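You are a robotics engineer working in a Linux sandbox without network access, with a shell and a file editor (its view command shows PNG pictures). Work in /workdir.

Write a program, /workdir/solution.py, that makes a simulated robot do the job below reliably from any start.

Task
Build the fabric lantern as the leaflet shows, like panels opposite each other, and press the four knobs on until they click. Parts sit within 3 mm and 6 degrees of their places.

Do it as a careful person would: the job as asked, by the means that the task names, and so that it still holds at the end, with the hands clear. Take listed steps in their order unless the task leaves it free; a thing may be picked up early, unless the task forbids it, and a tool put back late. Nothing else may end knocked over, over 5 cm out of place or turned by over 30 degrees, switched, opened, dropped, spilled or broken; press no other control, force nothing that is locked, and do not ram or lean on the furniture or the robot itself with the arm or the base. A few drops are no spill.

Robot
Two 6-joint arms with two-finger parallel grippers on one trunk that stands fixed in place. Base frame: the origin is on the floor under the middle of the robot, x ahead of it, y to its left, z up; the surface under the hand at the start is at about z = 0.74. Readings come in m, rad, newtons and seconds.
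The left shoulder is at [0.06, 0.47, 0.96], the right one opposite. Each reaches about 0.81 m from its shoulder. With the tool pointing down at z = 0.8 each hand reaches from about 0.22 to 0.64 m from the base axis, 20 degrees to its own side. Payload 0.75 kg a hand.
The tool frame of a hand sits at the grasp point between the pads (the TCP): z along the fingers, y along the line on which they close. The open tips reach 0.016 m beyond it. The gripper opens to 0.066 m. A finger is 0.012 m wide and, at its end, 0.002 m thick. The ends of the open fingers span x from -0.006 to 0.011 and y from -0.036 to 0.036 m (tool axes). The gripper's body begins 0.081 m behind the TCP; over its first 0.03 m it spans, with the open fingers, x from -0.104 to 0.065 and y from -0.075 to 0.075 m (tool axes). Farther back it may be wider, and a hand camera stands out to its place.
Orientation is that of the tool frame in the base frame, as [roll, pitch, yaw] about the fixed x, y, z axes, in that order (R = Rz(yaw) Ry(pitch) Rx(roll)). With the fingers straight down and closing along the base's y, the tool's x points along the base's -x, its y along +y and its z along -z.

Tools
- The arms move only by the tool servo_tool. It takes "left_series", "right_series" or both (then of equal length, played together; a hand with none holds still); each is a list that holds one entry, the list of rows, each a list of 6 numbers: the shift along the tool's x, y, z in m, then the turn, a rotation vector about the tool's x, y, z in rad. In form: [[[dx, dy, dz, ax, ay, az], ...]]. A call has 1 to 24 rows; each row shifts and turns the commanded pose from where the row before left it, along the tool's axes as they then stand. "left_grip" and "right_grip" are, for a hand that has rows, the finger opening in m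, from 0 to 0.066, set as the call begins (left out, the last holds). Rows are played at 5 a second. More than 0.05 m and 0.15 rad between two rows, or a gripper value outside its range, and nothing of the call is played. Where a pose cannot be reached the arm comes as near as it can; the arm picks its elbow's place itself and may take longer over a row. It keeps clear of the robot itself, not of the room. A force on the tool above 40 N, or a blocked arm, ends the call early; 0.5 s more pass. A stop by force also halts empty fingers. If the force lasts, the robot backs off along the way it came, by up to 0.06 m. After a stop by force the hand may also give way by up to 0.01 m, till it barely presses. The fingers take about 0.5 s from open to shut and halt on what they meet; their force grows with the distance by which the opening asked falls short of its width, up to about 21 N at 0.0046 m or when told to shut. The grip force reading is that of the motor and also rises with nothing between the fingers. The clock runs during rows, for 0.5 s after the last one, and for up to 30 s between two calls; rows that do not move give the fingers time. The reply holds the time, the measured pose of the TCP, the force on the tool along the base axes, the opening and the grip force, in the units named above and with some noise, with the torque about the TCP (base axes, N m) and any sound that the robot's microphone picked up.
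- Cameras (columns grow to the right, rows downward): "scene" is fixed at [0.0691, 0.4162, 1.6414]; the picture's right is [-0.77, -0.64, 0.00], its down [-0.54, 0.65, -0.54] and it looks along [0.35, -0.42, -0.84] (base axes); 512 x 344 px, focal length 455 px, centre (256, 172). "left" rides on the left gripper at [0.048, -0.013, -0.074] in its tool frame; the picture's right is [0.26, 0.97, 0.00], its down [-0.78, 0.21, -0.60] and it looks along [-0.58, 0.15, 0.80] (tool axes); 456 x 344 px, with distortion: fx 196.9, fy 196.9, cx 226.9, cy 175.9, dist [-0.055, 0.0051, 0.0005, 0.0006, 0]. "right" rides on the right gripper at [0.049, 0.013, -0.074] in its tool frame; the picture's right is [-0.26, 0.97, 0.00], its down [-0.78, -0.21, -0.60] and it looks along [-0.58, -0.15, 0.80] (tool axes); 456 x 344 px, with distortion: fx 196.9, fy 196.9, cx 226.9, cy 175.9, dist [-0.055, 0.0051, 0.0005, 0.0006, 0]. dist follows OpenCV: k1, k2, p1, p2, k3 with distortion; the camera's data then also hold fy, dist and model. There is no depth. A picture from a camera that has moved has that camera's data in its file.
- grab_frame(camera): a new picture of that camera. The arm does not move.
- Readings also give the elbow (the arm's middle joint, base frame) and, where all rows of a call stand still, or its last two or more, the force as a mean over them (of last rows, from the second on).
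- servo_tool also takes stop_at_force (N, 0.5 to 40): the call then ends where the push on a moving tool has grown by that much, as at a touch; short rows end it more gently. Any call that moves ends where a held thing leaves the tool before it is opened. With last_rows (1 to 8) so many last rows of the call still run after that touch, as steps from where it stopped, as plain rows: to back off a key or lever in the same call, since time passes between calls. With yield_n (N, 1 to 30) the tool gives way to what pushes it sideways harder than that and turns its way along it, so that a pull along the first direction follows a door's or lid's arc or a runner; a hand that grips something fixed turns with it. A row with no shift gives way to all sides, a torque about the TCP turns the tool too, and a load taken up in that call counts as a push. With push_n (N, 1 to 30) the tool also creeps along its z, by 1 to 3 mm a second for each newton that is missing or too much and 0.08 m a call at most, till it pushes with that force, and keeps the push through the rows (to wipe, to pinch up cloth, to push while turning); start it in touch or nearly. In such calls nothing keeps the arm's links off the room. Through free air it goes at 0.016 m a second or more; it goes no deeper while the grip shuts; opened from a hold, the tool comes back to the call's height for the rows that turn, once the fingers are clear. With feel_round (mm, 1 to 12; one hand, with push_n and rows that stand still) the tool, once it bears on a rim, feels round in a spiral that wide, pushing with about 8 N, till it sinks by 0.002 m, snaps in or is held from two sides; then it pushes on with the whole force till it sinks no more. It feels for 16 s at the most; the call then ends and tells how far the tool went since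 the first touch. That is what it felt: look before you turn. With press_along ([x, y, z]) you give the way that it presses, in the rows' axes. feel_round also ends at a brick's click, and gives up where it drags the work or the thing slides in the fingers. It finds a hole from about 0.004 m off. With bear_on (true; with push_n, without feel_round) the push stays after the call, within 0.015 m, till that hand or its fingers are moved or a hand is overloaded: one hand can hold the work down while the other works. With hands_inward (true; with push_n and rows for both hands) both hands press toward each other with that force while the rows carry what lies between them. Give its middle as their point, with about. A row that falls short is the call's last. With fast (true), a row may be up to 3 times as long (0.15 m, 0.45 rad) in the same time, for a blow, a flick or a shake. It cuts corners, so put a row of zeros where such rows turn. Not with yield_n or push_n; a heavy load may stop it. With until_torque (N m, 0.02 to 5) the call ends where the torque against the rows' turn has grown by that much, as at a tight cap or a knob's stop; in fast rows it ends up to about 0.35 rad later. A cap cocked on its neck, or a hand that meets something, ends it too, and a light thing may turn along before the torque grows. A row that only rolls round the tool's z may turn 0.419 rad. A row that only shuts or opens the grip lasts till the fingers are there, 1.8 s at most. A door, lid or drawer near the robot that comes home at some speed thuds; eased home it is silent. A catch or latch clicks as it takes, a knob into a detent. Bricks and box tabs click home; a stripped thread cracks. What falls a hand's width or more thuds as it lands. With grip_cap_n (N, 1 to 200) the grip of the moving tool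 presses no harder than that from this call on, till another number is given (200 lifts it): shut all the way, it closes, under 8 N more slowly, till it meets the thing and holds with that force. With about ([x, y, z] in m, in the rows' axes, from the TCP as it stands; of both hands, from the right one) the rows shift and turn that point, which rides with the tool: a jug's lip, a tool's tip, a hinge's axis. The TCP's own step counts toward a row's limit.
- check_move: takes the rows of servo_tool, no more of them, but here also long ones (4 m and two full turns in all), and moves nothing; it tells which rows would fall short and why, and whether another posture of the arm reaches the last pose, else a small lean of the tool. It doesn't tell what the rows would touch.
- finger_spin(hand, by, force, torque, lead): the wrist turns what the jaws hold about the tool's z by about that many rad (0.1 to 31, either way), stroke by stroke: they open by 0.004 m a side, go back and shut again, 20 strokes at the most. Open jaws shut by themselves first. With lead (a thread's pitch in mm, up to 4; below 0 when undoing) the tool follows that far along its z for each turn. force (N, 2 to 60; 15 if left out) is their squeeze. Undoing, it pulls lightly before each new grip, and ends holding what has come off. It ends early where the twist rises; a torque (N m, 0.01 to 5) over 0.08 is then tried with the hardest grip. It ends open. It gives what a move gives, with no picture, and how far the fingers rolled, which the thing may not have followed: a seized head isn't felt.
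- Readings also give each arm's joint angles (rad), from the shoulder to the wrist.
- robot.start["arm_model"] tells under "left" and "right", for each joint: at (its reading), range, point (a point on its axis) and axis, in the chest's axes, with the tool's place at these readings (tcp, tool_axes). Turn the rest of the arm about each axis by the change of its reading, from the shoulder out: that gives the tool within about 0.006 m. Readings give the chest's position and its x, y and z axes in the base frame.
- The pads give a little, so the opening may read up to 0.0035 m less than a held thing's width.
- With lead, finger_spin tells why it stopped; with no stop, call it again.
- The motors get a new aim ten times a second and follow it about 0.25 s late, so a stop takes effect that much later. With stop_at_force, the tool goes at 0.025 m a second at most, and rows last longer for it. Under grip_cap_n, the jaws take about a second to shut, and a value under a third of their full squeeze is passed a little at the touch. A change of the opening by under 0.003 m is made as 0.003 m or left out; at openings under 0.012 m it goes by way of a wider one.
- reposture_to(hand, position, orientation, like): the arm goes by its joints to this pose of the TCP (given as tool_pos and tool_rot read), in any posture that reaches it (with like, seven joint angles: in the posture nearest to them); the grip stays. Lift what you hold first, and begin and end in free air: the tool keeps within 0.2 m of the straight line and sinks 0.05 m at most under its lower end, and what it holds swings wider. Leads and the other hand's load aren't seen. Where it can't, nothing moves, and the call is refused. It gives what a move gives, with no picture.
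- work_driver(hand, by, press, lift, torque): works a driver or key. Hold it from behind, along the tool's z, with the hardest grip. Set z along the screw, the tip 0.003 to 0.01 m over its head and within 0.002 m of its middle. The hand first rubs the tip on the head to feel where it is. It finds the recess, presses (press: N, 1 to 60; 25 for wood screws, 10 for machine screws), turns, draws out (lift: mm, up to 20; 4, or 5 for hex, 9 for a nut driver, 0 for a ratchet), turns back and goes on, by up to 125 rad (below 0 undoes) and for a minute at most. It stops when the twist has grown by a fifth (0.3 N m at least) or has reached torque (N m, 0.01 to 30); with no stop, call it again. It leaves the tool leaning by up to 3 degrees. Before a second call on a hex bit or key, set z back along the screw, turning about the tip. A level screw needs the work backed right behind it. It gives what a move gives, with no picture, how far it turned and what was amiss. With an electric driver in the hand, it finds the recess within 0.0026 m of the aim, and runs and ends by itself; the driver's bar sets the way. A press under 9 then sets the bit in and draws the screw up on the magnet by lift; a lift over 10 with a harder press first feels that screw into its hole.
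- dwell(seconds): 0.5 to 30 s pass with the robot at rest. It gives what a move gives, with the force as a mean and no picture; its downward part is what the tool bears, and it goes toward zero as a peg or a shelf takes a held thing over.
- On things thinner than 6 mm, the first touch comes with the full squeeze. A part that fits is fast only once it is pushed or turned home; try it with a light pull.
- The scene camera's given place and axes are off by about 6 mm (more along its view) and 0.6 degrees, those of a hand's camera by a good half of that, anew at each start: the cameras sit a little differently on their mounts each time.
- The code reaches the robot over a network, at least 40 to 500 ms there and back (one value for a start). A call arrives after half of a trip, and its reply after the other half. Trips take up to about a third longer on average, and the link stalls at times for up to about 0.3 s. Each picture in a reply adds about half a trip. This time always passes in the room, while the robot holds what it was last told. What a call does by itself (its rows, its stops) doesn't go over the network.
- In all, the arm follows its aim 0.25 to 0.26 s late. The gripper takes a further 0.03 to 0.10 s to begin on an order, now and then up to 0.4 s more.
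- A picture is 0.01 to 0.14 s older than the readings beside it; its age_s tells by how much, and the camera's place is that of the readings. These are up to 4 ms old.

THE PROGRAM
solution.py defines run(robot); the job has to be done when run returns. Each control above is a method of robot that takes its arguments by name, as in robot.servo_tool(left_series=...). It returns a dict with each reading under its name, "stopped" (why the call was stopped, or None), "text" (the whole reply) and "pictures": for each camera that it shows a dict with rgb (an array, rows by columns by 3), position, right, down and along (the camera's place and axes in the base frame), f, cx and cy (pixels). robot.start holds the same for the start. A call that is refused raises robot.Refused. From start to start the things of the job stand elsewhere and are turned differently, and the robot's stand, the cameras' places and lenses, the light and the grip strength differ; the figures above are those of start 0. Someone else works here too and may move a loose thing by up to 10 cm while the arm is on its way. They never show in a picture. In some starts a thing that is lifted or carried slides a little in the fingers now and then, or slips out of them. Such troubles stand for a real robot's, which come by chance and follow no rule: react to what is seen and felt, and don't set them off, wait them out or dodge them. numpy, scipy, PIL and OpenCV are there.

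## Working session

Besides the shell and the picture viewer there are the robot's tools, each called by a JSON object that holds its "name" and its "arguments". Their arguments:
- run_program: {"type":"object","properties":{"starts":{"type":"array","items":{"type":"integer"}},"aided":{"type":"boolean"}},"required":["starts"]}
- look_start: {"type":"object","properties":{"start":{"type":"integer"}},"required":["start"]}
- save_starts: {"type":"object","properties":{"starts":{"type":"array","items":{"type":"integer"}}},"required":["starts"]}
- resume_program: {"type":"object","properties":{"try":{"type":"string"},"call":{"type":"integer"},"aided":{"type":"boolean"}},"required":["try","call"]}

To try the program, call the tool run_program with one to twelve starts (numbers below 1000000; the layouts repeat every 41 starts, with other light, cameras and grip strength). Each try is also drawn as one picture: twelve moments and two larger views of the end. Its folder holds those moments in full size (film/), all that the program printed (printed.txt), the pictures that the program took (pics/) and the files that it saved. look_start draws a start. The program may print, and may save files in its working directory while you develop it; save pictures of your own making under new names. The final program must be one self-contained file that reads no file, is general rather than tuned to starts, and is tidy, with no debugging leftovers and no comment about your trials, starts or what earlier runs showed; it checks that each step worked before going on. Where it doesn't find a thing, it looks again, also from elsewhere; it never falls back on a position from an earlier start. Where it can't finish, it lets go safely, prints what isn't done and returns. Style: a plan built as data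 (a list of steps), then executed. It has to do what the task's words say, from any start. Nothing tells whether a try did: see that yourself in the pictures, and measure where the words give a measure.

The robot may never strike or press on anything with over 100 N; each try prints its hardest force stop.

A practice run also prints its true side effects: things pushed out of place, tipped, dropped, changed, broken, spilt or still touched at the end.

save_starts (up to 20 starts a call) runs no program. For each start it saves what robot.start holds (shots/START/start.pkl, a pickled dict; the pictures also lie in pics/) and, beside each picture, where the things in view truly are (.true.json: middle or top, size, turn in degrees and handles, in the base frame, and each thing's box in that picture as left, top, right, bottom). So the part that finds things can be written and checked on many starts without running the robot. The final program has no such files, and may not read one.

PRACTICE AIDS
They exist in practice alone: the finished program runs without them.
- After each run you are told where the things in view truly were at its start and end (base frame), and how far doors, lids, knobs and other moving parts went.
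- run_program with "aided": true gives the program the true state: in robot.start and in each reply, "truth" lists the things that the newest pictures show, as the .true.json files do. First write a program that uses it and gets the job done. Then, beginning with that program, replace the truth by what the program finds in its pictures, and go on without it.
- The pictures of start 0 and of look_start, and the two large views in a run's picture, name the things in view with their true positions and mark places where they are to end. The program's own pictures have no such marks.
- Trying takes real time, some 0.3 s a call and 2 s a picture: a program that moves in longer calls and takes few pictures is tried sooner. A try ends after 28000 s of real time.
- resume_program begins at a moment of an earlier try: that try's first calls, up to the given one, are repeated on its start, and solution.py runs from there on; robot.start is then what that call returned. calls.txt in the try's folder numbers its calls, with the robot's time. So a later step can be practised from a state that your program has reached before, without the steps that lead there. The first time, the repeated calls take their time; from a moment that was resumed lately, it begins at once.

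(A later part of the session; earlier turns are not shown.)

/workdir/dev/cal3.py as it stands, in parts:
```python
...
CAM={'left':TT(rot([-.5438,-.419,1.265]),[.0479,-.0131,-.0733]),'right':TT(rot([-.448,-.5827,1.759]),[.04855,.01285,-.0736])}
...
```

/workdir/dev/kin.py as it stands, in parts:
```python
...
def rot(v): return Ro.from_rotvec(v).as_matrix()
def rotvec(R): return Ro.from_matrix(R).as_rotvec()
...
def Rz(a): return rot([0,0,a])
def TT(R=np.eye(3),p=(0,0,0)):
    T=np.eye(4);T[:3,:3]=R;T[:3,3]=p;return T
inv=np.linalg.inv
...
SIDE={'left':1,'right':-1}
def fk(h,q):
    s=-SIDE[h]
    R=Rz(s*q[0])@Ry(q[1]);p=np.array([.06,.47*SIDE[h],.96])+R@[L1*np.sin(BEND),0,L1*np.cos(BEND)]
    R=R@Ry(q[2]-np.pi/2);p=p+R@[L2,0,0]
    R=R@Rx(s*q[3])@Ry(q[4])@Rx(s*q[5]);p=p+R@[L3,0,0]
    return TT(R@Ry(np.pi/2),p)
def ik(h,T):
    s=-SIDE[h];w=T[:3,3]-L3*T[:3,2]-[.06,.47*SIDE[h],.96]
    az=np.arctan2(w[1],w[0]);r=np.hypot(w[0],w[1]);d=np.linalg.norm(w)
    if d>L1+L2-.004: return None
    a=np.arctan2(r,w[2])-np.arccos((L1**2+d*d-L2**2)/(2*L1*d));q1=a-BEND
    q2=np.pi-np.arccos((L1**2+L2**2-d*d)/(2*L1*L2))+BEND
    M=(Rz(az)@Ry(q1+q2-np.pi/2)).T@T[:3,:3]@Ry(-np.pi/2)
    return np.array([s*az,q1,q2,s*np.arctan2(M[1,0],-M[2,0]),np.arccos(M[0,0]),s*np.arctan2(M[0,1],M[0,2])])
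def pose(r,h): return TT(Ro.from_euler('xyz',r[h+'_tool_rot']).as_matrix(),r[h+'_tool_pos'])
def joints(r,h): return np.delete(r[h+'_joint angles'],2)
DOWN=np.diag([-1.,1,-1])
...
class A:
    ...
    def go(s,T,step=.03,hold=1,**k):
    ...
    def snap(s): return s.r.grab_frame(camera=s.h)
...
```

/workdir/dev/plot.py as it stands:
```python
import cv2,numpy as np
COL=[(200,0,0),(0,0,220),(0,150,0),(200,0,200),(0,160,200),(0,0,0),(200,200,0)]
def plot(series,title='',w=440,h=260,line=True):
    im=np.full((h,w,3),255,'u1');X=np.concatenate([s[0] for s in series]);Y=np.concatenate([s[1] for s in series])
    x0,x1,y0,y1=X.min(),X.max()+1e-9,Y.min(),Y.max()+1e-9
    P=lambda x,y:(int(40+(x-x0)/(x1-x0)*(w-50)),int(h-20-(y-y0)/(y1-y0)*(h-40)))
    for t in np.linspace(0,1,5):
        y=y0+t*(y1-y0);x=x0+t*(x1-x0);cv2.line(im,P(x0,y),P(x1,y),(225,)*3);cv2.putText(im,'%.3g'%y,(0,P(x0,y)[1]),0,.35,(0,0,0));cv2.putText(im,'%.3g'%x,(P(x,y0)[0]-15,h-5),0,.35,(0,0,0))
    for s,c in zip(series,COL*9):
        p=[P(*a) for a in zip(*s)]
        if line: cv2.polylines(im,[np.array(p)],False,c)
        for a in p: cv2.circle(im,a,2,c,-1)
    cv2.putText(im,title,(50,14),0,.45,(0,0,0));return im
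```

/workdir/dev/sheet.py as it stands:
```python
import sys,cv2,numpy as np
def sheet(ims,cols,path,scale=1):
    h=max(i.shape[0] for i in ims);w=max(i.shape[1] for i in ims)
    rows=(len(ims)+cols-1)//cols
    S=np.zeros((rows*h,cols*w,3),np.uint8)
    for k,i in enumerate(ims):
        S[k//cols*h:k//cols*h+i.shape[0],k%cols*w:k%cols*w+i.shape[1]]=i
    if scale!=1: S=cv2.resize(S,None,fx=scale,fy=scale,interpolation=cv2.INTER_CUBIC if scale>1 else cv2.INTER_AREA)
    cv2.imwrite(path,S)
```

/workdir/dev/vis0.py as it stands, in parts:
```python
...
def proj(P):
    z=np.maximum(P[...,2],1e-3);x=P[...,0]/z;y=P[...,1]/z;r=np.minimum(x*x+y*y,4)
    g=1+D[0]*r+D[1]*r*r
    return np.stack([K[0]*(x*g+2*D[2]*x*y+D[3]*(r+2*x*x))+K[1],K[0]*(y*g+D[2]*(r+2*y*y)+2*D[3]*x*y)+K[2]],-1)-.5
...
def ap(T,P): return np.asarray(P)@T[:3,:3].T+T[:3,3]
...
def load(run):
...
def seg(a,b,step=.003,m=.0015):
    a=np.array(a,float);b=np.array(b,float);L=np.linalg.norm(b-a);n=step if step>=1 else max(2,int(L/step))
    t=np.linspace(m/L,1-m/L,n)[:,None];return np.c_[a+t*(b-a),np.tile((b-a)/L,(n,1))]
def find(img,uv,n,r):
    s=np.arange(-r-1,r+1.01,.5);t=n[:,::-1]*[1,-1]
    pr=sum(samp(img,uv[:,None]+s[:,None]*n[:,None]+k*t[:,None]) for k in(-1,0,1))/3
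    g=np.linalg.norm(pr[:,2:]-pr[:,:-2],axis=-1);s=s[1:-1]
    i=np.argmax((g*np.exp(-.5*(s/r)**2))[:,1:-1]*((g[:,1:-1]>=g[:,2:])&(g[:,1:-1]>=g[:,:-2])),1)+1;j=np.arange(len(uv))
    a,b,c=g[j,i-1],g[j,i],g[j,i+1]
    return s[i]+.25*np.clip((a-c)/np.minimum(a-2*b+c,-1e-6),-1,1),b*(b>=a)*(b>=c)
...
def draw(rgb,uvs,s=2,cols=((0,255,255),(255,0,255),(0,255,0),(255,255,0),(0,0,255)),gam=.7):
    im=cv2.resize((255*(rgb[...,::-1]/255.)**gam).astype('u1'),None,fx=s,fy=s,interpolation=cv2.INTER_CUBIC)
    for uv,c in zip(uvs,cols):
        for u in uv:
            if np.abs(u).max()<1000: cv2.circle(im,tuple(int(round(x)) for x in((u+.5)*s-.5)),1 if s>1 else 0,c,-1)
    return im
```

View /workdir/v/a.png

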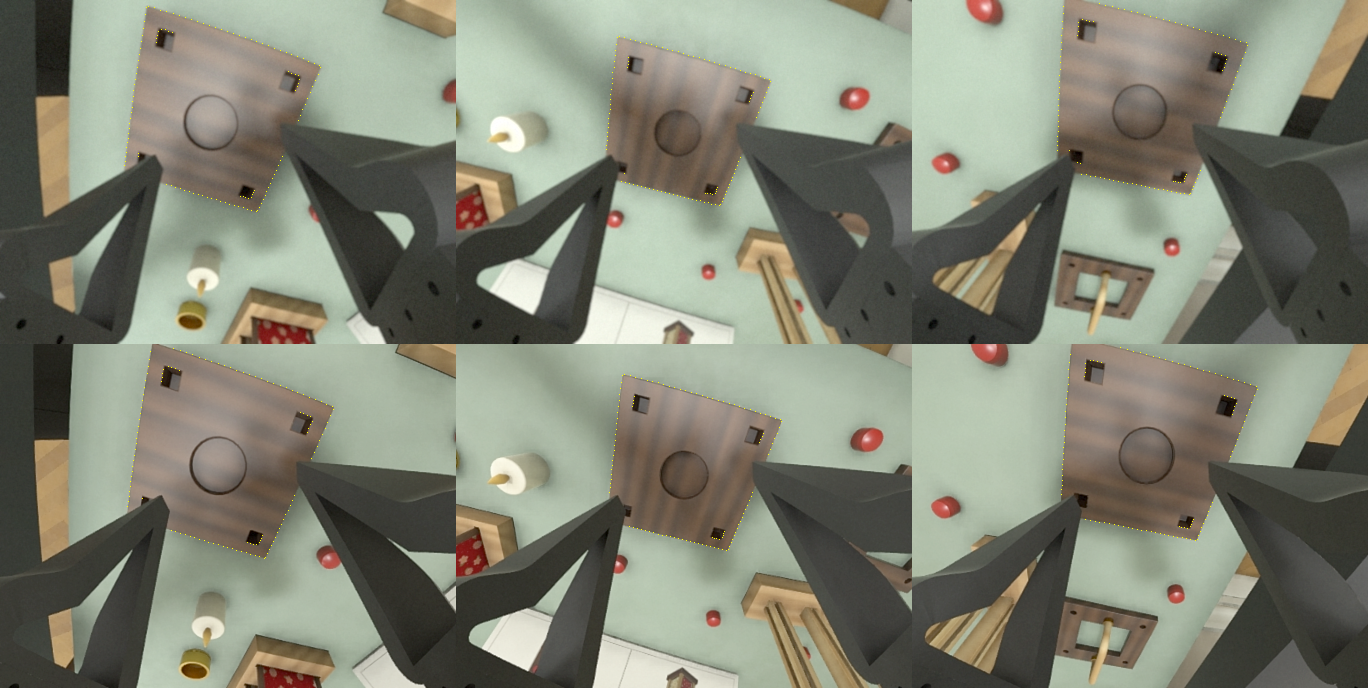

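```bash
cd /workdir/dev; cat >> kin.py <<'E'
def jac(h,q):
    T=fk(h,q);return np.array([np.r_[(U-T)[:3,3],rotvec(U[:3,:3]@T[:3,:3].T)]/1e-6 for U in(fk(h,q+1e-6*e) for e in np.eye(6))]).T
E
python3 - <<'E'
from vis0 import *
from plot import plot
np.set_printoptions(suppress=True,linewidth=200)
DD={'fric':[],'press':[]};tag=None
for n,k,o in pickle.load(open('../runs/008_start55/rec.pkl','rb')):
    if n=='servo_tool': last=o
    if n=='note':
        tag=k.get('tag',tag)
        if 'cmd' in k and tag and 'right_mean force' in last:
            q=ik('right',pose(last,'right'));DD[tag].append((ik('right',k['cmd']),q,jac('right',q).T@np.r_[last['right_mean force'],last['right_torque']],joints(last,'right')))
D=np.array(DD['fric']);ims=[]
for j in range(6): ims.append(plot([((D[:,0,j]-D[0,0,j])*1e3,(D[:,1,j]-D[:,0,j])*1e3),((D[:,0,j]-D[0,0,j])*1e3,(D[:,3,j]-D[:,0,j])*1e3)],f'j{j} err vs cmd'))
P=np.array(DD['press'][:11])
for j in range(6): ims.append(plot([((d[:,0,j]-d[:,1,j])*1e3,d[:,2,j]) for d in (D,P)],f'j{j} tau vs lag'));print(j,np.polyfit(D[:,0,j]-D[:,1,j],D[:,2,j],1))
sheet(ims,3,'../v/a.png')
E
```

```text
0 [-46.95811823  -0.02731823]
1 [37.39837005  0.68930389]
2 [-294.08876093    0.79567791]
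3 [-45.4793182    0.33960872]
4 [172.45661159   0.89054354]
5 [-17.78705161  -0.014199  ]
```

View /workdir/v/a.png

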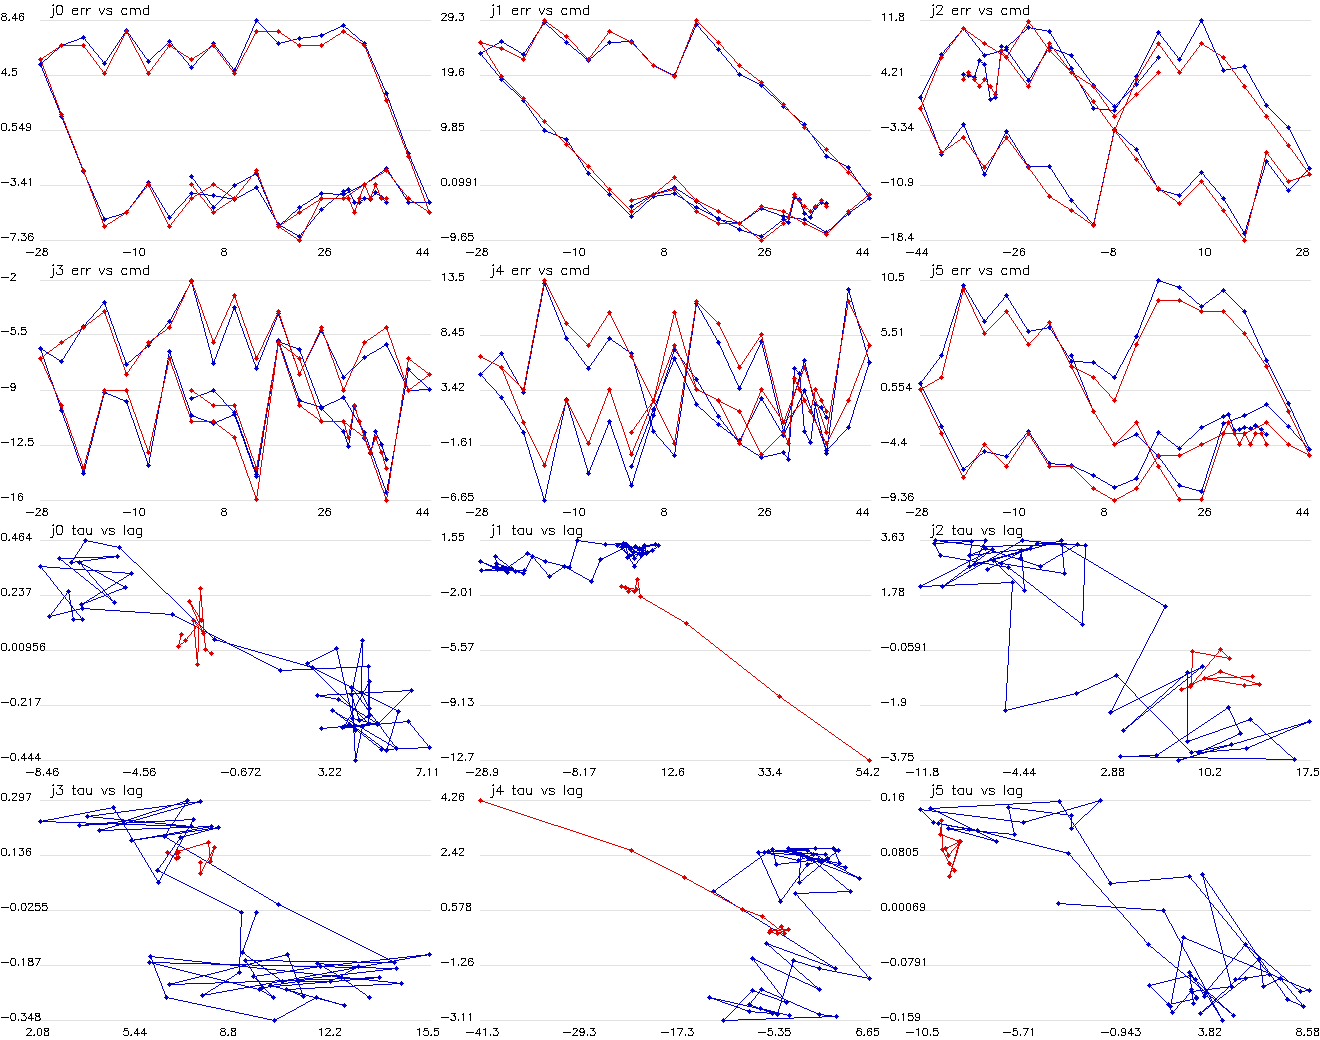

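```bash
cd /workdir/dev; grep '^go' ../runs/008_start55/log.txt | tail -44 | head -26 | cut -c10-;  grep '^go' ../runs/008_start55/log.txt | sed -n '4,11p' | cut -c9-; python3 - <<'E'
from vis0 import *
np.set_printoptions(suppress=True,linewidth=200)
V=load('008_start55')
from cal3 import CAM
for v in V[7:]: print(v['T'][:3,3],(v['C']@inv(CAM[v['h']]))[:3,3].round(4),v['C'][:3,3],v['o'][v['h']+'_tool_rot'],v['q'])
sheet([draw(v['rgb'],[],1) for v in [V[i] for i in(0,3,5,7,10,12,14,15,16)]],3,'../v/a.png')
E
```

```text
[ 0.3349 -0.0199  0.9038] err [ -2.4   1.4 -10. ] dq [ 7.2 23.2 -7.6 -5.   3.2  9.9] F [7.6, 14.4, -1.6] None 96.1
[ 0.3374 -0.0214  0.9047] err [ -1.7   1.2 -10. ] dq [  6.6  25.5 -11.6  -7.2   6.8   3.7] F [6.5, 11.9, -0.7] None 97.3
[ 0.3398 -0.0229  0.9056] err [-1.3  0.7 -9.7] dq [ 5.3 23.4 -8.6 -6.4  4.8  1.2] F [8.1, 12.9, -1.0] None 98.6
[ 0.3374 -0.0214  0.9047] err [ 0.6 -1.4 -9. ] dq [  1.5  18.9  -3.  -10.3   2.7  -2.7] F [3.7, 6.1, -1.8] None 99.9
[ 0.3349 -0.0199  0.9038] err [ 3.1 -2.8 -7.9] dq [ -2.4  15.   -0.  -14.3  -0.5  -6.6] F [3.6, 5.3, -1.8] None 101.2
[ 0.3325 -0.0184  0.9028] err [ 3.8 -3.1 -6.7] dq [-5.9  9.8  5.4 -9.2 -6.6 -5. ] F [5.7, 7.9, -1.0] None 102.5
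[ 0.33   -0.0169  0.9019] err [ 2.9 -4.4 -5.7] dq [-5.4  8.1  4.8 -9.8  2.6 -5.4] F [-2.6, -6.7, -2.3] None 103.8
[ 0.3275 -0.0155  0.9009] err [ 2.6 -4.2 -4.5] dq [ -3.2   2.1  11.8 -13.8  -4.2  -3.2] F [-2.9, -6.7, -2.1] None 105.0
[ 0.325 -0.014  0.9  ] err [ 2.9 -3.6 -1. ] dq [-5.8 -1.6  6.3 -6.5  0.6 -6.1] F [-5.0, -10.9, -0.9] None 106.3
[ 0.3225 -0.0126  0.8991] err [ 3.  -3.1 -0.1] dq [ -4.   -5.5  10.1 -10.6  -5.3  -6.3] F [-3.2, -6.2, -0.3] None 107.6
[ 0.32   -0.0111  0.8981] err [ 3.2 -3.2 -0.1] dq [ -4.2  -2.    4.1 -11.2   1.1  -7.2] F [-5.9, -12.2, -1.6] None 108.9
[ 0.3174 -0.0097  0.8972] err [ 3.3 -3.2  1. ] dq [ -4.4  -1.5  -0.7 -10.6   7.1  -8.3] F [-5.9, -12.0, -1.6] None 110.2
[ 0.3149 -0.0083  0.8963] err [ 3.9 -2.8  2.2] dq [ -3.6  -4.   -0.5 -14.5   4.4  -7.5] F [-0.8, -2.5, 0.3] None 111.5
[ 0.3124 -0.0069  0.8954] err [ 3.3 -3.2  1.6] dq [-6.3 -5.9  5.1 -5.9  1.  -3.3] F [-5.0, -9.4, 0.3] None 112.7
[ 0.3098 -0.0056  0.8945] err [ 3.5 -4.   1.1] dq [-7.1 -7.8 10.2 -6.4 -1.4 -4.7] F [-5.6, -11.3, -0.8] None 114.0
[ 0.3072 -0.0042  0.8936] err [ 3.4 -3.7  1.6] dq [ -5.2  -9.1  10.7 -10.2  -2.7  -2.8] F [-4.4, -10.7, -0.4] None 115.3
[ 0.3046 -0.0029  0.8926] err [ 3.3 -3.1  0.9] dq [ -3.9  -6.1   7.9 -11.6  -2.3  -1.9] F [-4.9, -10.6, 0.0] None 116.6
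[ 0.304  -0.0026  0.8924] err [ 3.4 -3.   1.1] dq [ -3.7  -6.6   8.1 -12.6  -2.9  -1.7] F [-4.8, -9.0, 1.1] None 117.9
[ 0.3034 -0.0022  0.8922] err [ 3.3 -3.2  0.8] dq [ -4.7  -2.2   1.1 -10.    5.4  -3.1] F [-5.4, -12.6, -1.6] None 119.2
[ 0.3027 -0.0019  0.892 ] err [ 3.6 -3.1  1. ] dq [ -4.7  -2.5   0.9 -11.    4.9  -3. ] F [-4.4, -10.0, 0.0] None 120.4
[ 0.3021 -0.0016  0.8917] err [ 3.6 -3.1  1. ] dq [ -4.4  -5.    5.6 -12.1  -0.3  -2.8] F [-3.1, -9.7, 0.3] None 121.7
[ 0.3014 -0.0013  0.8915] err [ 3.9 -3.1  1.1] dq [ -4.4  -5.6   6.2 -13.   -1.4  -2.9] F [-5.0, -10.1, -0.3] None 123.0
[ 0.3008 -0.0009  0.8913] err [ 3.3 -3.1  0.9] dq [ -4.   -4.    3.9 -11.7   2.1  -2.7] F [-5.1, -10.7, -0.6] None 124.3
[ 0.3001 -0.0006  0.8911] err [ 3.6 -3.3  0.3] dq [ -4.3  -3.    4.2 -12.5   1.9  -3. ] F [-5.1, -10.8, -0.4] None 125.6
[ 0.2995 -0.0003  0.8908] err [ 4.  -3.3  0.4] dq [ -4.7  -3.2   4.2 -13.4   0.9  -3.4] F [-4.5, -10.8, -0.3] None 126.8
[ 0.325 -0.014  0.9  ] err [-0.9  0.6 -9.8] dq [ 4.2 23.6 -9.  -5.7  3.8 10.7] F [6.6, 11.7, -1.2] None 128.1
[0.42 0.52 0.84] err [ 3.  -3.2  3.4] dq [ 1.7 -6.1 -6.7 15.2  1.9 -8.9] F [2.2, 0.3, 3.2] None 9.9
[0.42 0.52 0.84] err [ 2.3 -3.4  2.9] dq [ 2.  -5.8 -4.7 15.2  1.7 -6.6] F [2.2, 0.3, 2.8] None 11.7
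[0.42 0.52 0.84] err [ 2.4 -3.4  2.4] dq [ 1.3 -5.6 -3.4 16.6 -1.5 -7.6] F [1.3, -1.0, 2.5] None 14.1
[0.42 0.52 0.84] err [ 2.2 -3.4  2. ] dq [ 1.6 -4.2 -3.8 16.1 -0.6 -7.1] F [1.8, -0.3, 1.5] None 16.5
[0.42 0.52 0.84] err [ 1.9 -3.4  1.8] dq [ 0.6 -4.3 -2.8 17.8 -1.1 -8.6] F [0.7, -0.6, 1.5] None 18.8
[0.42 0.52 0.84] err [ 1.5 -3.2  2. ] dq [ 0.3 -4.5 -2.8 17.2  1.1 -8.6] F [0.9, -0.2, 1.2] None 21.2
[0.42 0.52 0.84] err [ 1.3 -3.2  1.8] dq [ 0.3 -4.6 -1.7 17.2  0.1 -8.6] F [1.6, -0.3, 1.4] None 23.6
[0.42 0.52 0.84] err [ 0.8 -3.3  1.7] dq [ 1.1 -4.1 -1.5 15.9  2.2 -6.3] F [-3.3, -0.8, 0.9] None 26.1
[ 0.4033 -0.5171  0.8204] [ 0.4037 -0.5171  0.8203] [ 0.3756 -0.5139  0.9048] [3.124, -0.285, -2.835] [-0.084  0.412  1.883 -0.101  1.121 -0.332]
[ 0.4028 -0.5172  0.8203] [ 0.4032 -0.5173  0.8201] [ 0.3752 -0.5139  0.9046] [3.124, -0.288, -2.836] [-0.084  0.414  1.883 -0.103  1.121 -0.33 ]
[ 0.4028 -0.5167  0.82  ] [ 0.4032 -0.517   0.8199] [ 0.3752 -0.5137  0.9044] [3.124, -0.286, -2.836] [-0.084  0.414  1.883 -0.101  1.121 -0.33 ]
[ 0.4022 -0.5172  0.8193] [ 0.4023 -0.5172  0.8193] [ 0.3748 -0.5137  0.904 ] [3.124, -0.291, -2.836] [-0.084  0.415  1.883 -0.103  1.122 -0.328]
[ 0.4029 -0.5169  0.8189] [ 0.4031 -0.5174  0.8187] [ 0.3751 -0.5139  0.9032] [3.126, -0.288, -2.838] [-0.082  0.415  1.885 -0.103  1.117 -0.328]
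[ 0.4027 -0.5165  0.8187] [ 0.4029 -0.517   0.8186] [ 0.375  -0.5136  0.9031] [3.124, -0.288, -2.838] [-0.082  0.415  1.885 -0.101  1.117 -0.326]
[ 0.4019 -0.5165  0.8188] [ 0.4023 -0.5166  0.8187] [ 0.3747 -0.5132  0.9034] [3.123, -0.291, -2.838] [-0.082  0.417  1.885 -0.101  1.121 -0.326]
[ 0.3267 -0.0107  0.7949] [ 0.327  -0.011   0.7948] [ 0.289  -0.0451  0.8679] [-3.136, 0.011, -2.145] [ 1.047  0.81   1.206 -0.007  1.117  0.052]
[ 0.3264 -0.0119  0.7747] [ 0.3267 -0.0121  0.7746] [ 0.2889 -0.046   0.8478] [-3.135, 0.007, -2.145] [ 1.047  0.843  1.215 -0.007  1.077  0.052]
[ 0.328  -0.0095  0.7707] [ 0.3285 -0.0098  0.7709] [ 0.2901 -0.0446  0.8434] [-3.136, 0.021, -2.145] [ 1.045  0.852  1.215 -0.007  1.056  0.052]
[ 0.3296 -0.0069  0.7709] [ 0.3297 -0.0068  0.7708] [ 0.291  -0.0425  0.8427] [3.141, 0.033, -2.149] [ 1.045  0.852  1.213 -0.003  1.044  0.052]
```

View /workdir/v/a.png

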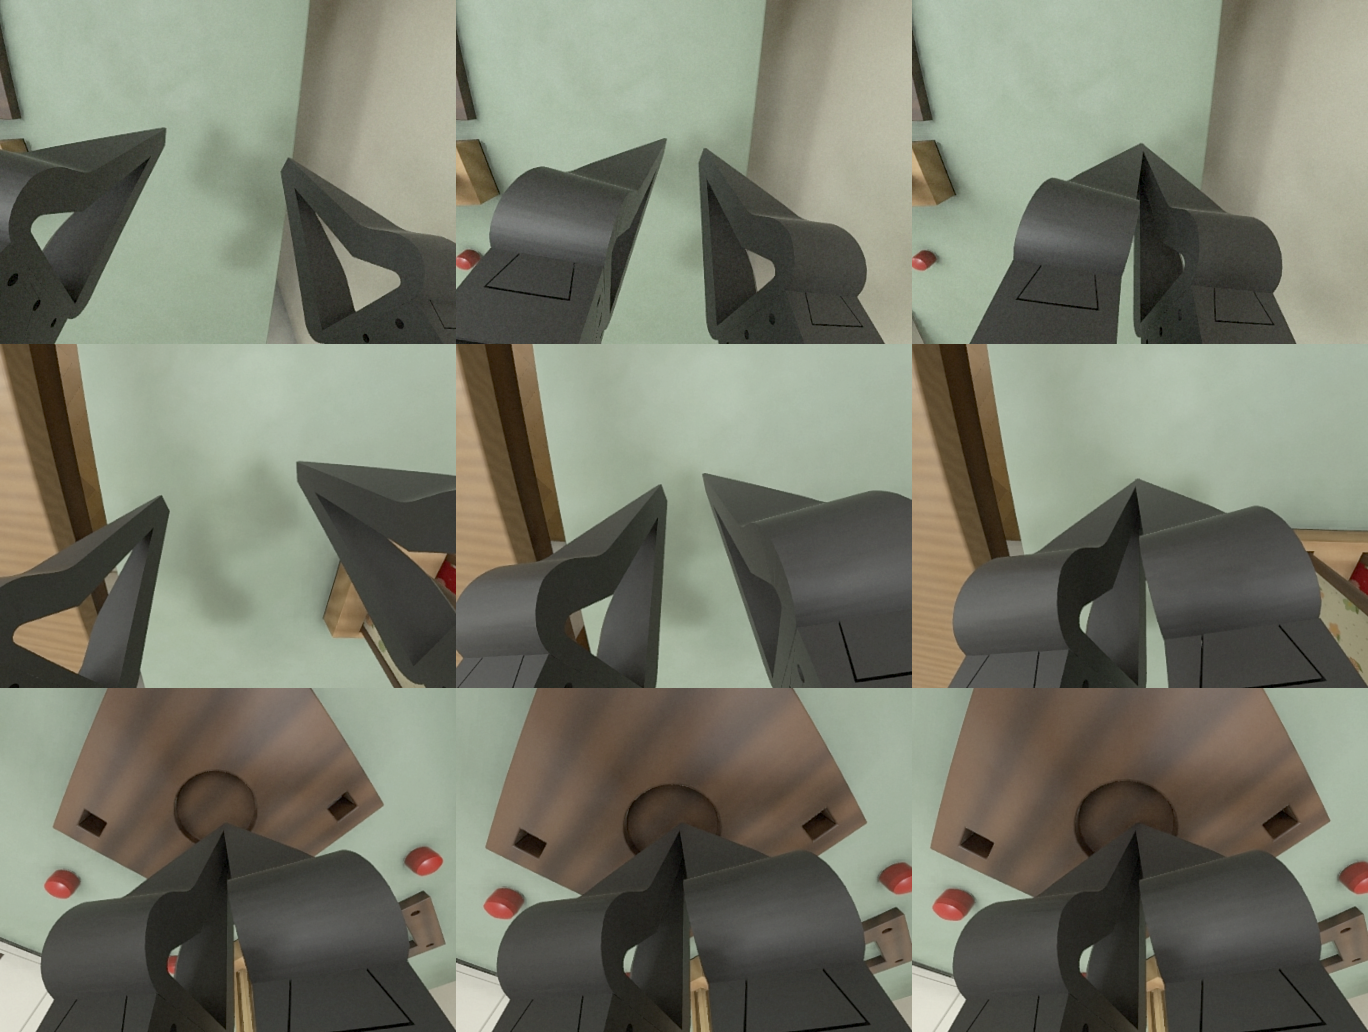

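```bash
cd /workdir
cat > dev/e3.py <<'E'
def look(a,eye,at,down):
    z=np.array(at,float)-eye;z/=np.linalg.norm(z);x=np.cross(down,z);x/=np.linalg.norm(x)
    return a.go(TT(np.array([x,np.cross(z,x),z]).T,eye)@inv(a.cam))
def main(r):
    R=A(r,'right');L=A(r,'left')
    home={'left':TT(DOWN,[.28,.42,1.08]),'right':TT(DOWN,[.28,-.42,1.08])}
    R.go(home['right'])
    Rp=Rz(.035)@DOWN
    L.go(TT(Rp,[.451,.295,.98]),left_grip=.04);L.snap()
    L.go(TT(Rp,[.451,.295,.94]));L.snap()
    L.go(TT(Rp,[.449,.295,.885]));L.snap()
    o=L.go(L.T,hold=5,left_grip=0.);print(o['left_opening'],o['left_grasp_force']);L.snap()
    L.go(TT(Rp,[.449,.295,.95]),step=.01);L.snap()
    L.go(TT(Rp,[.36,.295,.99]))
    for yaw in(0,-np.pi/2):
        L.go(TT(Rz(yaw)@DOWN,[.33,.12,.97]));L.snap()
        R.go(TT(Rz(1.3)@DOWN,[.3,-.15,1.0]))
        look(R,np.array([.33,-.13,1.06]),[.33,.12,1.02],[0,0,1]);R.snap()
        look(R,np.array([.33,-.08,.92]),[.33,.12,.88],[0,0,1]);R.snap()
        look(R,np.array([.33,.025,.85]),[.33,.12,.85],[0,0,1]);R.snap();r.grab_frame(camera='scene')
        look(R,np.array([.33,-.08,.92]),[.33,.12,.88],[0,0,1])
        R.go(TT(Rz(1.3)@DOWN,[.3,-.15,1.0]))
    L.go(TT(Rp,[.30,.35,1.02]))
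    Rb=DOWN
    R.go(TT(Rb,[.325,-.0625,.83]),right_grip=.064);R.snap()
    R.go(TT(Rb,[.328,-.064,.768]),step=.01);R.snap()
    o=R.go(R.T,hold=5,right_grip=0.);print(o['right_opening'],o['right_grasp_force']);R.snap()
    R.go(TT(Rz(.7)@Rb,[.40,-.02,.772]),step=.005);R.snap()
    R.go(R.T,hold=4,right_grip=.064);R.go(TT(Rz(.7)@Rb,[.40,-.02,.87]));R.snap()
E
cat dev/kin.py dev/e3.py > solution.py
```

```text
(no output)
```

{"name": "run_program", "arguments": {"starts": [55], "aided": true}}

```text
start 55: the program ran to its end; ended at 69 s after 48 calls; force stops 0; side effects: lantern post0 is still touched; picture: runs/009_start55/film.png
truly, at the start (base frame, m): lantern base middle [0.325, -0.014, 0.752], turned 0.0 degrees; brass candle cup middle [0.371, -0.291, 0.75], turned -72.0 degrees; battery candle middle [0.363, -0.176, 0.769], turned 136.0 degrees; grooved post middle [0.451, 0.295, 0.835], turned -178.0 degrees; red lantern panel middle [0.49, -0.242, 0.815], turned 1.0 degrees; grooved post middle [0.454, 0.243, 0.835], turned 92.0 degrees; cream lantern panel middle [0.491, -0.284, 0.815], turned 1.0 degrees; grooved post middle [0.456, 0.191, 0.835], turned 92.0 degrees; red lantern panel middle [0.492, -0.332, 0.815], turned 1.0 degrees; grooved post middle [0.458, 0.139, 0.835], turned -178.0 degrees; cream lantern panel middle [0.493, -0.386, 0.815], turned 1.0 degrees; lantern top frame middle [0.329, 0.263, 0.768], turned 86.0 degrees; red knob middle [0.461, -0.068, 0.749], turned 150.0 degrees; red knob middle [0.522, 0.081, 0.749], turned 18.0 degrees; red knob middle [0.248, 0.145, 0.749], turned -53.0 degrees; red knob middle [0.566, 0.256, 0.749], turned -37.0 degrees
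truly, at the end (base frame, m): lantern base middle [0.357, 0.019, 0.752], turned 40.0 degrees; brass candle cup middle [0.371, -0.291, 0.75], turned -72.0 degrees; battery candle middle [0.363, -0.176, 0.769], turned 136.0 degrees; grooved post middle [0.301, 0.348, 0.966], turned 178.0 degrees; red lantern panel middle [0.49, -0.242, 0.815], turned 1.0 degrees; grooved post middle [0.451, 0.243, 0.835], turned 93.0 degrees; cream lantern panel middle [0.491, -0.284, 0.815], turned 1.0 degrees; grooved post middle [0.454, 0.191, 0.835], turned 93.0 degrees; red lantern panel middle [0.492, -0.332, 0.815], turned 1.0 degrees; grooved post middle [0.457, 0.139, 0.835], turned -177.0 degrees; cream lantern panel middle [0.493, -0.386, 0.815], turned 1.0 degrees; lantern top frame middle [0.329, 0.263, 0.768], turned 86.0 degrees; red knob middle [0.461, -0.068, 0.749], turned 150.0 degrees; red knob middle [0.522, 0.081, 0.749], turned 18.0 degrees; red knob middle [0.248, 0.145, 0.749], turned -53.0 degrees; red knob middle [0.566, 0.256, 0.749], turned -37.0 degrees
```

```bash
cd /workdir/dev; grep -v '^go' ../runs/009_start55/log.txt; tail -7 ../runs/009_start55/log.txt; python3 - <<'E'
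from vis0 import *
V=load('009_start55')
sheet([draw(v['rgb'][::-1,::-1],[],1) for v in [V[i] for i in(1,3,4,5,6,7,8,10,11,12,14,15)]],4,'../v/a.png')
sheet([cv2.resize(V[i]['rgb'][::-1,::-1,::-1][110:250,158:298],None,fx=4,fy=4,interpolation=cv2.INTER_CUBIC) for i in(8,12)],2,'../v/b.png')
E
```

```text
0.0169 33.1
0.0451 32.9
go right [ 0.325  -0.0625  0.83  ] err [ 3.2 -3.3  0. ] dq [-7.7  0.3 -0.5 -4.1  5.7 -6.4] F [-4.4, -8.5, 1.1] None 54.1
go right [ 0.328 -0.064  0.768] err [3.2 3.  5. ] dq [ -0.3  -3.4 -13.6  -5.5   7.4   3.3] F [0.9, 1.3, 3.2] None 56.7
go right [ 0.328 -0.064  0.768] err [3.2 1.1 4.4] dq [ -1.   -3.8 -10.4  -9.6   9.8   4.1] F [1.1, 0.2, 5.3] None 59.1
0.0451 32.9
go right [ 0.4   -0.02   0.772] err [-8.3  2.9 -0.9] dq [16.   3.4 -3.5 -3.3 15.3 13.5] F [-14.5, -15.3, 4.9] None 63.6
go right [ 0.4   -0.02   0.772] err [-8.9  1.8 -0.8] dq [15.8  4.2 -5.4 -3.6 23.6 13.4] F [-6.9, -7.8, 1.0] None 66.6
go right [ 0.4  -0.02  0.87] err [ -4.3  -1.  -16.4] dq [ 6.9 30.5 -2.6 -5.3  5.1  3.9] F [1.8, 3.2, -4.7] None 68.3
```

View /workdir/v/a.png

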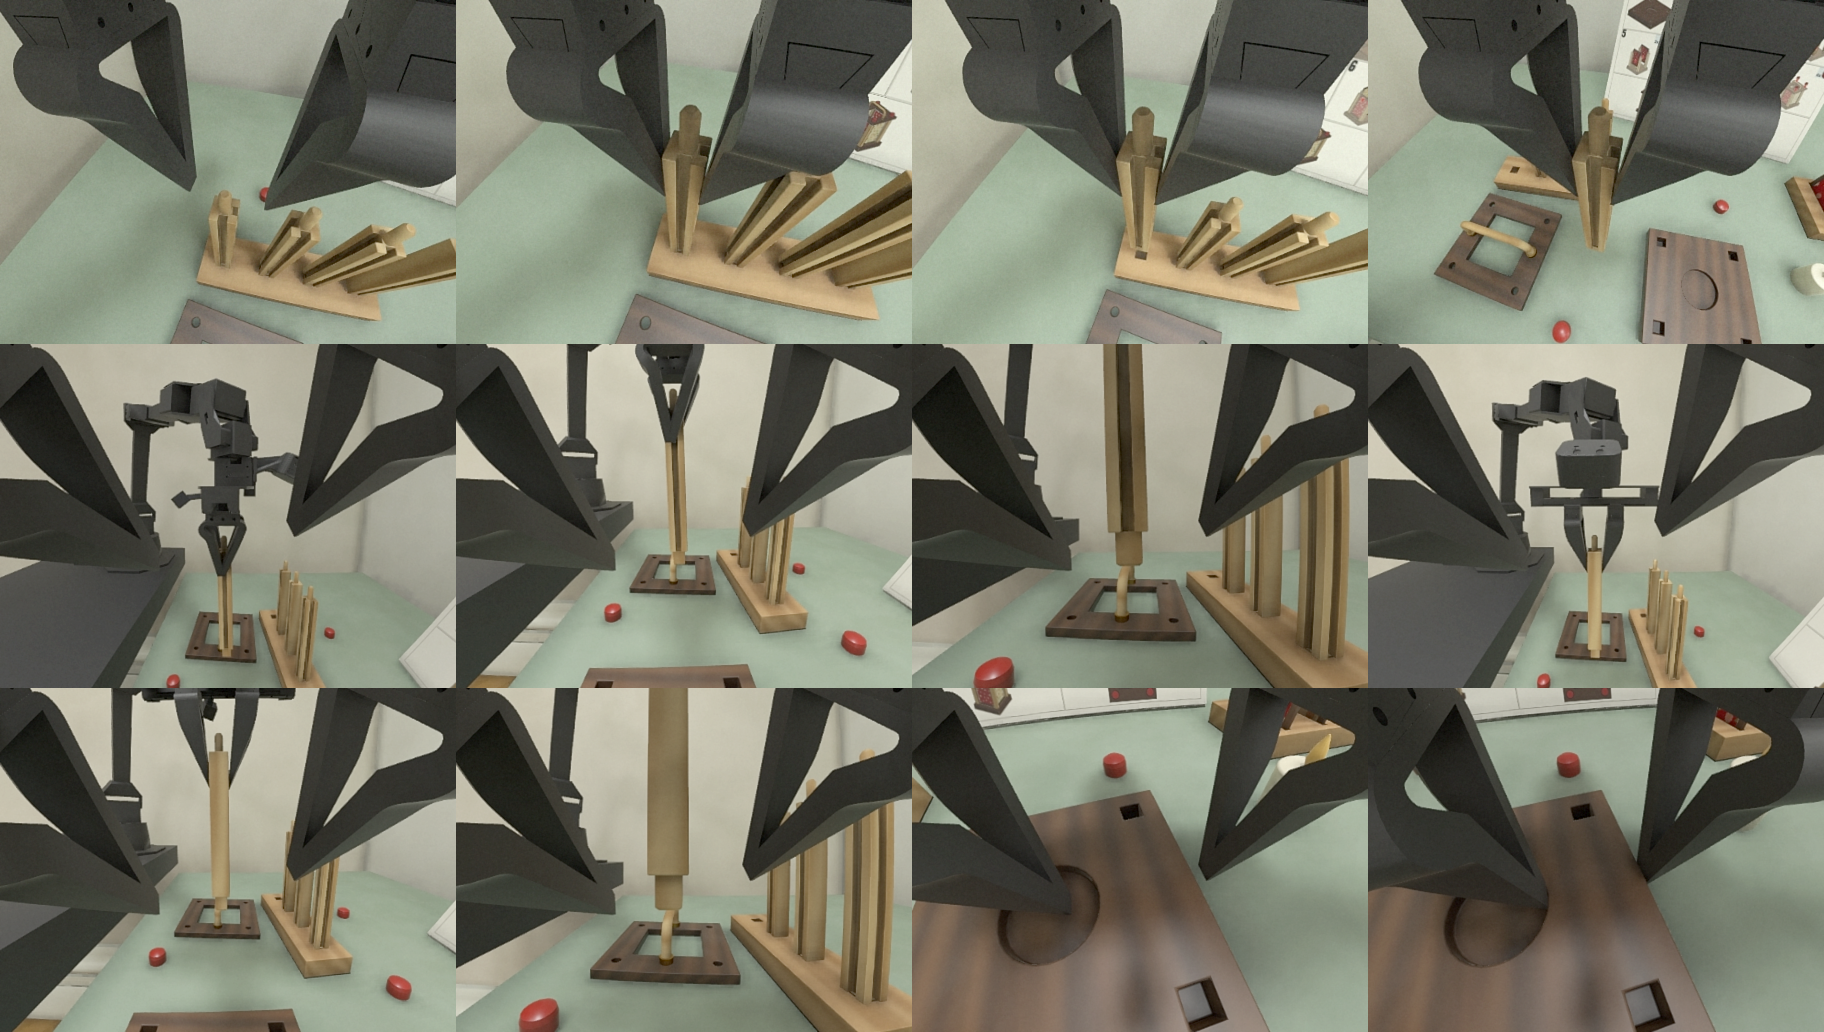

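View /workdir/v/b.png

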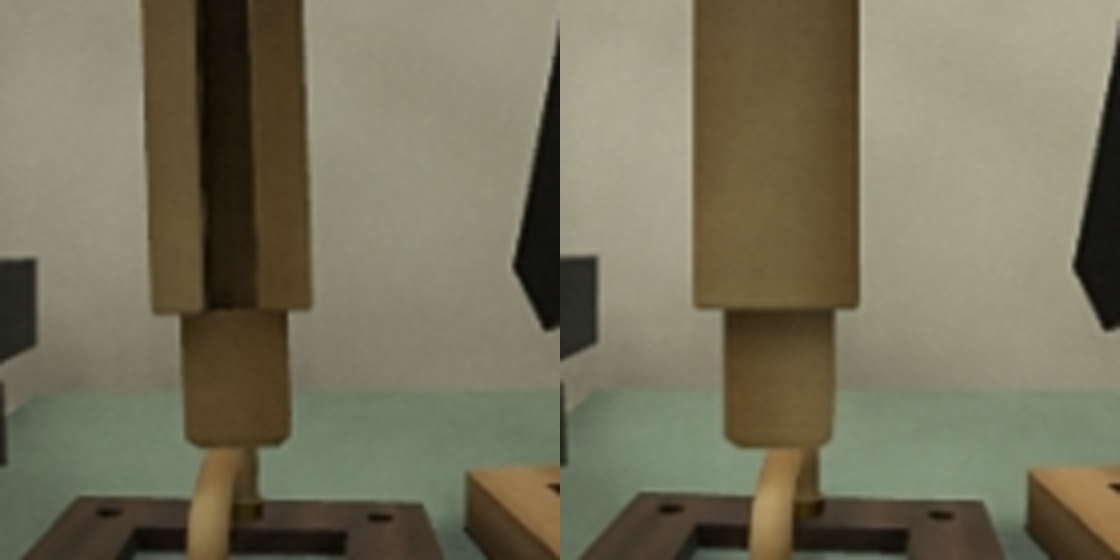

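```bash
cd /workdir/dev
cat > fing.py <<'E'
from vis0 import *
from cal3 import CAM
from scipy.optimize import least_squares
from scipy.sparse import lil_matrix
np.set_printoptions(suppress=True,linewidth=200)
V=[v for v in load('008_start55')[:14] if v['open']>.015]
for v in V: v['k']=int(v['h']=='right')
k=2
for s in range(41):
    d=pickle.load(open(f'../shots/{s}/start.pkl','rb'))
    for h in SIDE: V.append(dict(h=h,rgb=d['pictures'][h]['rgb'],open=.066,k=k));k+=1
NK=k
def model(g,op):
    g=g*1e-3
    E=np.vstack([seg((g[0],g[1],.008),(g[2],g[3],-.035),24,0),seg((-.003,g[4],g[5]),(.003,g[4],g[6]),4,0),seg((g[7],g[8],.008),(g[9],g[10],-.018),20,0)])
    E[:,1]+=op/2;return np.vstack([E,E*[1,-1,1,1,-1,1]])
POL=np.r_[np.ones(24),-np.ones(24),-np.ones(24),np.ones(24)]
g=np.array([-5.5,0,-15,1,0,12,12,6,3,13,13.]);c=np.zeros((NK,6));c[1]=[-2.15,-1.8,2.3,4.9,0,0]
def X(v,c): return inv(TT(np.eye(3),c[:3]*1e-3)@CAM[v['h']]@TT(rot(c[3:]*1e-3)))
def meas(v,r):
    E=model(g,v['open']);T=X(v,c[v['k']]);uv=proj(ap(T,E[:,:3]));t=proj(ap(T,E[:,:3]+1e-4*E[:,3:]))-uv;t/=np.linalg.norm(t,axis=1)[:,None];n=t[:,::-1]*[1,-1]
    img=cv2.GaussianBlur(v['rgb'].astype('f4'),(0,0),.7)
    if r>3: img=np.clip(img,55,100)
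    d,w=find(img,uv,n,r);v['m']=uv+d[:,None]*n;v['n']=n*(w>12)[:,None]
def rs(v,g,c): return ((proj(ap(X(v,c),model(g,v['open'])[:,:3]))-v['m'])*v['n']).sum(1)
sg=np.array([3,3,3,5,5,5.])
for it,r in enumerate([16,10,6,3,2]):
    W=[v for v in V if v['k']==1]
    for v in W: meas(v,r)
    g=least_squares(lambda x:np.concatenate([rs(v,x,c[1]) for v in W]+[(x-g)*.3]),g,loss='cauchy',f_scale=r/4).x
print(g.round(2))
for rnd in range(2):
  for k in range(NK):
    W=[v for v in V if v['k']==k]
    for r in ([20,14,8,4,2] if rnd==0 else [4,2]):
        for v in W: meas(v,r)
        c[k]=least_squares(lambda x:np.concatenate([rs(v,g,x) for v in W]+[x/sg*.2*max(1,r/2)]),c[k],loss='cauchy',f_scale=r/4).x
  def F(x):
    cc=x[11:].reshape(-1,6);r=np.concatenate([rs(v,x[:11],cc[v['k']]) for v in V]);return np.r_[r/(1+(r/.4)**2)**.4,(cc/sg*.5).ravel()]
  S=lil_matrix((len(V)*96+NK*6,11+NK*6))
  for i,v in enumerate(V): S[i*96:i*96+96,:11]=1;S[i*96:i*96+96,11+6*v['k']:17+6*v['k']]=1
  for i in range(NK*6): S[len(V)*96+i,11+i]=1
  s=least_squares(F,np.r_[g,c.ravel()],jac_sparsity=S,max_nfev=25);g=s.x[:11];c=s.x[11:].reshape(-1,6)
  print(g.round(2),np.median(np.abs(s.fun)),'\n',c[:2].round(1),c[2::2].mean(0).round(1),c[3::2].mean(0).round(1),c.std(0).round(1),np.abs(c).max(0).round(1))
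R=np.array([rs(v,g,c[v['k']]) for v in V]);print(np.median(R,0).round(1))
sheet([draw(v['rgb'],[proj(ap(X(v,c[v['k']]),model(g,v['open'])[:,:3]))],4)[400:900,540:1340] for v in [V[0],V[3],V[5],V[8]]],2,'../v/a.png')
pickle.dump((g,c),open('fing.pkl','wb'))
E
python3 fing.py
```

```text
[ -4.6    0.94 -20.21   5.29   0.21  13.05  16.08   9.44   5.81  14.74  17.05]
[ -5.07   0.8  -20.42   5.04   0.02  16.22  16.7    9.31   6.02  14.7   16.9 ] 0.07440468460933647 
 [[ 5.8  0.2 -3.   1.5 -6.7 -3.5]
 [-2.7 -1.9  3.9  4.7 -0.3  1. ]] [ 0.5  0.5 -1.   0.3  1.5 -0.7] [-0.6  0.2  0.6 -0.5 -0.2  1.7] [2.8 2.2 3.5 2.5 2.7 3.5] [5.8 5.2 8.8 6.5 8.5 8.5]
[ -5.13   0.82 -20.47   5.05   0.01  16.2   16.67   9.34   6.06  14.72  16.99] 0.07391240355160739 
 [[ 5.9  0.1 -2.9  1.2 -6.6 -3.5]
 [-2.8 -1.9  4.   4.8 -0.2  0.9]] [ 0.5  0.5 -0.8  0.3  1.5 -0.6] [-0.6  0.2  0.7 -0.5 -0.4  1.6] [2.8 2.2 3.5 2.5 2.7 3.4] [5.9 5.2 8.9 6.4 8.6 8.7]
[ 0.   0.   0.   0.   0.  -0.  -0.   0.   0.   0.   0.  -0.   0.  -0.  -0.  -0.  -0.  -0.  -0.  -0.   0.   0.  -0.   0.   0.8 -0.2 -0.1  0.1 -0.   0.  -0.   0.   0.  -0.  -0.   0.   0.   0.   0.
 -0.  -0.  -0.  -0.   0.  -0.  -0.  -0.  -0.   0.   0.  -0.   0.   0.   0.  -0.   0.   0.   0.  -0.  -0.  -0.   0.   0.   0.   0.  -0.   0.   0.   0.   0.  -0.  -0.  -0.8  0.1  0.1 -0.1  0.  -0.
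  0.   0.   0.   0.   0.   0.   0.   0.   0.  -0.   0.  -0.  -0.   0.  -0.   0.  -0.  -0. ]
```

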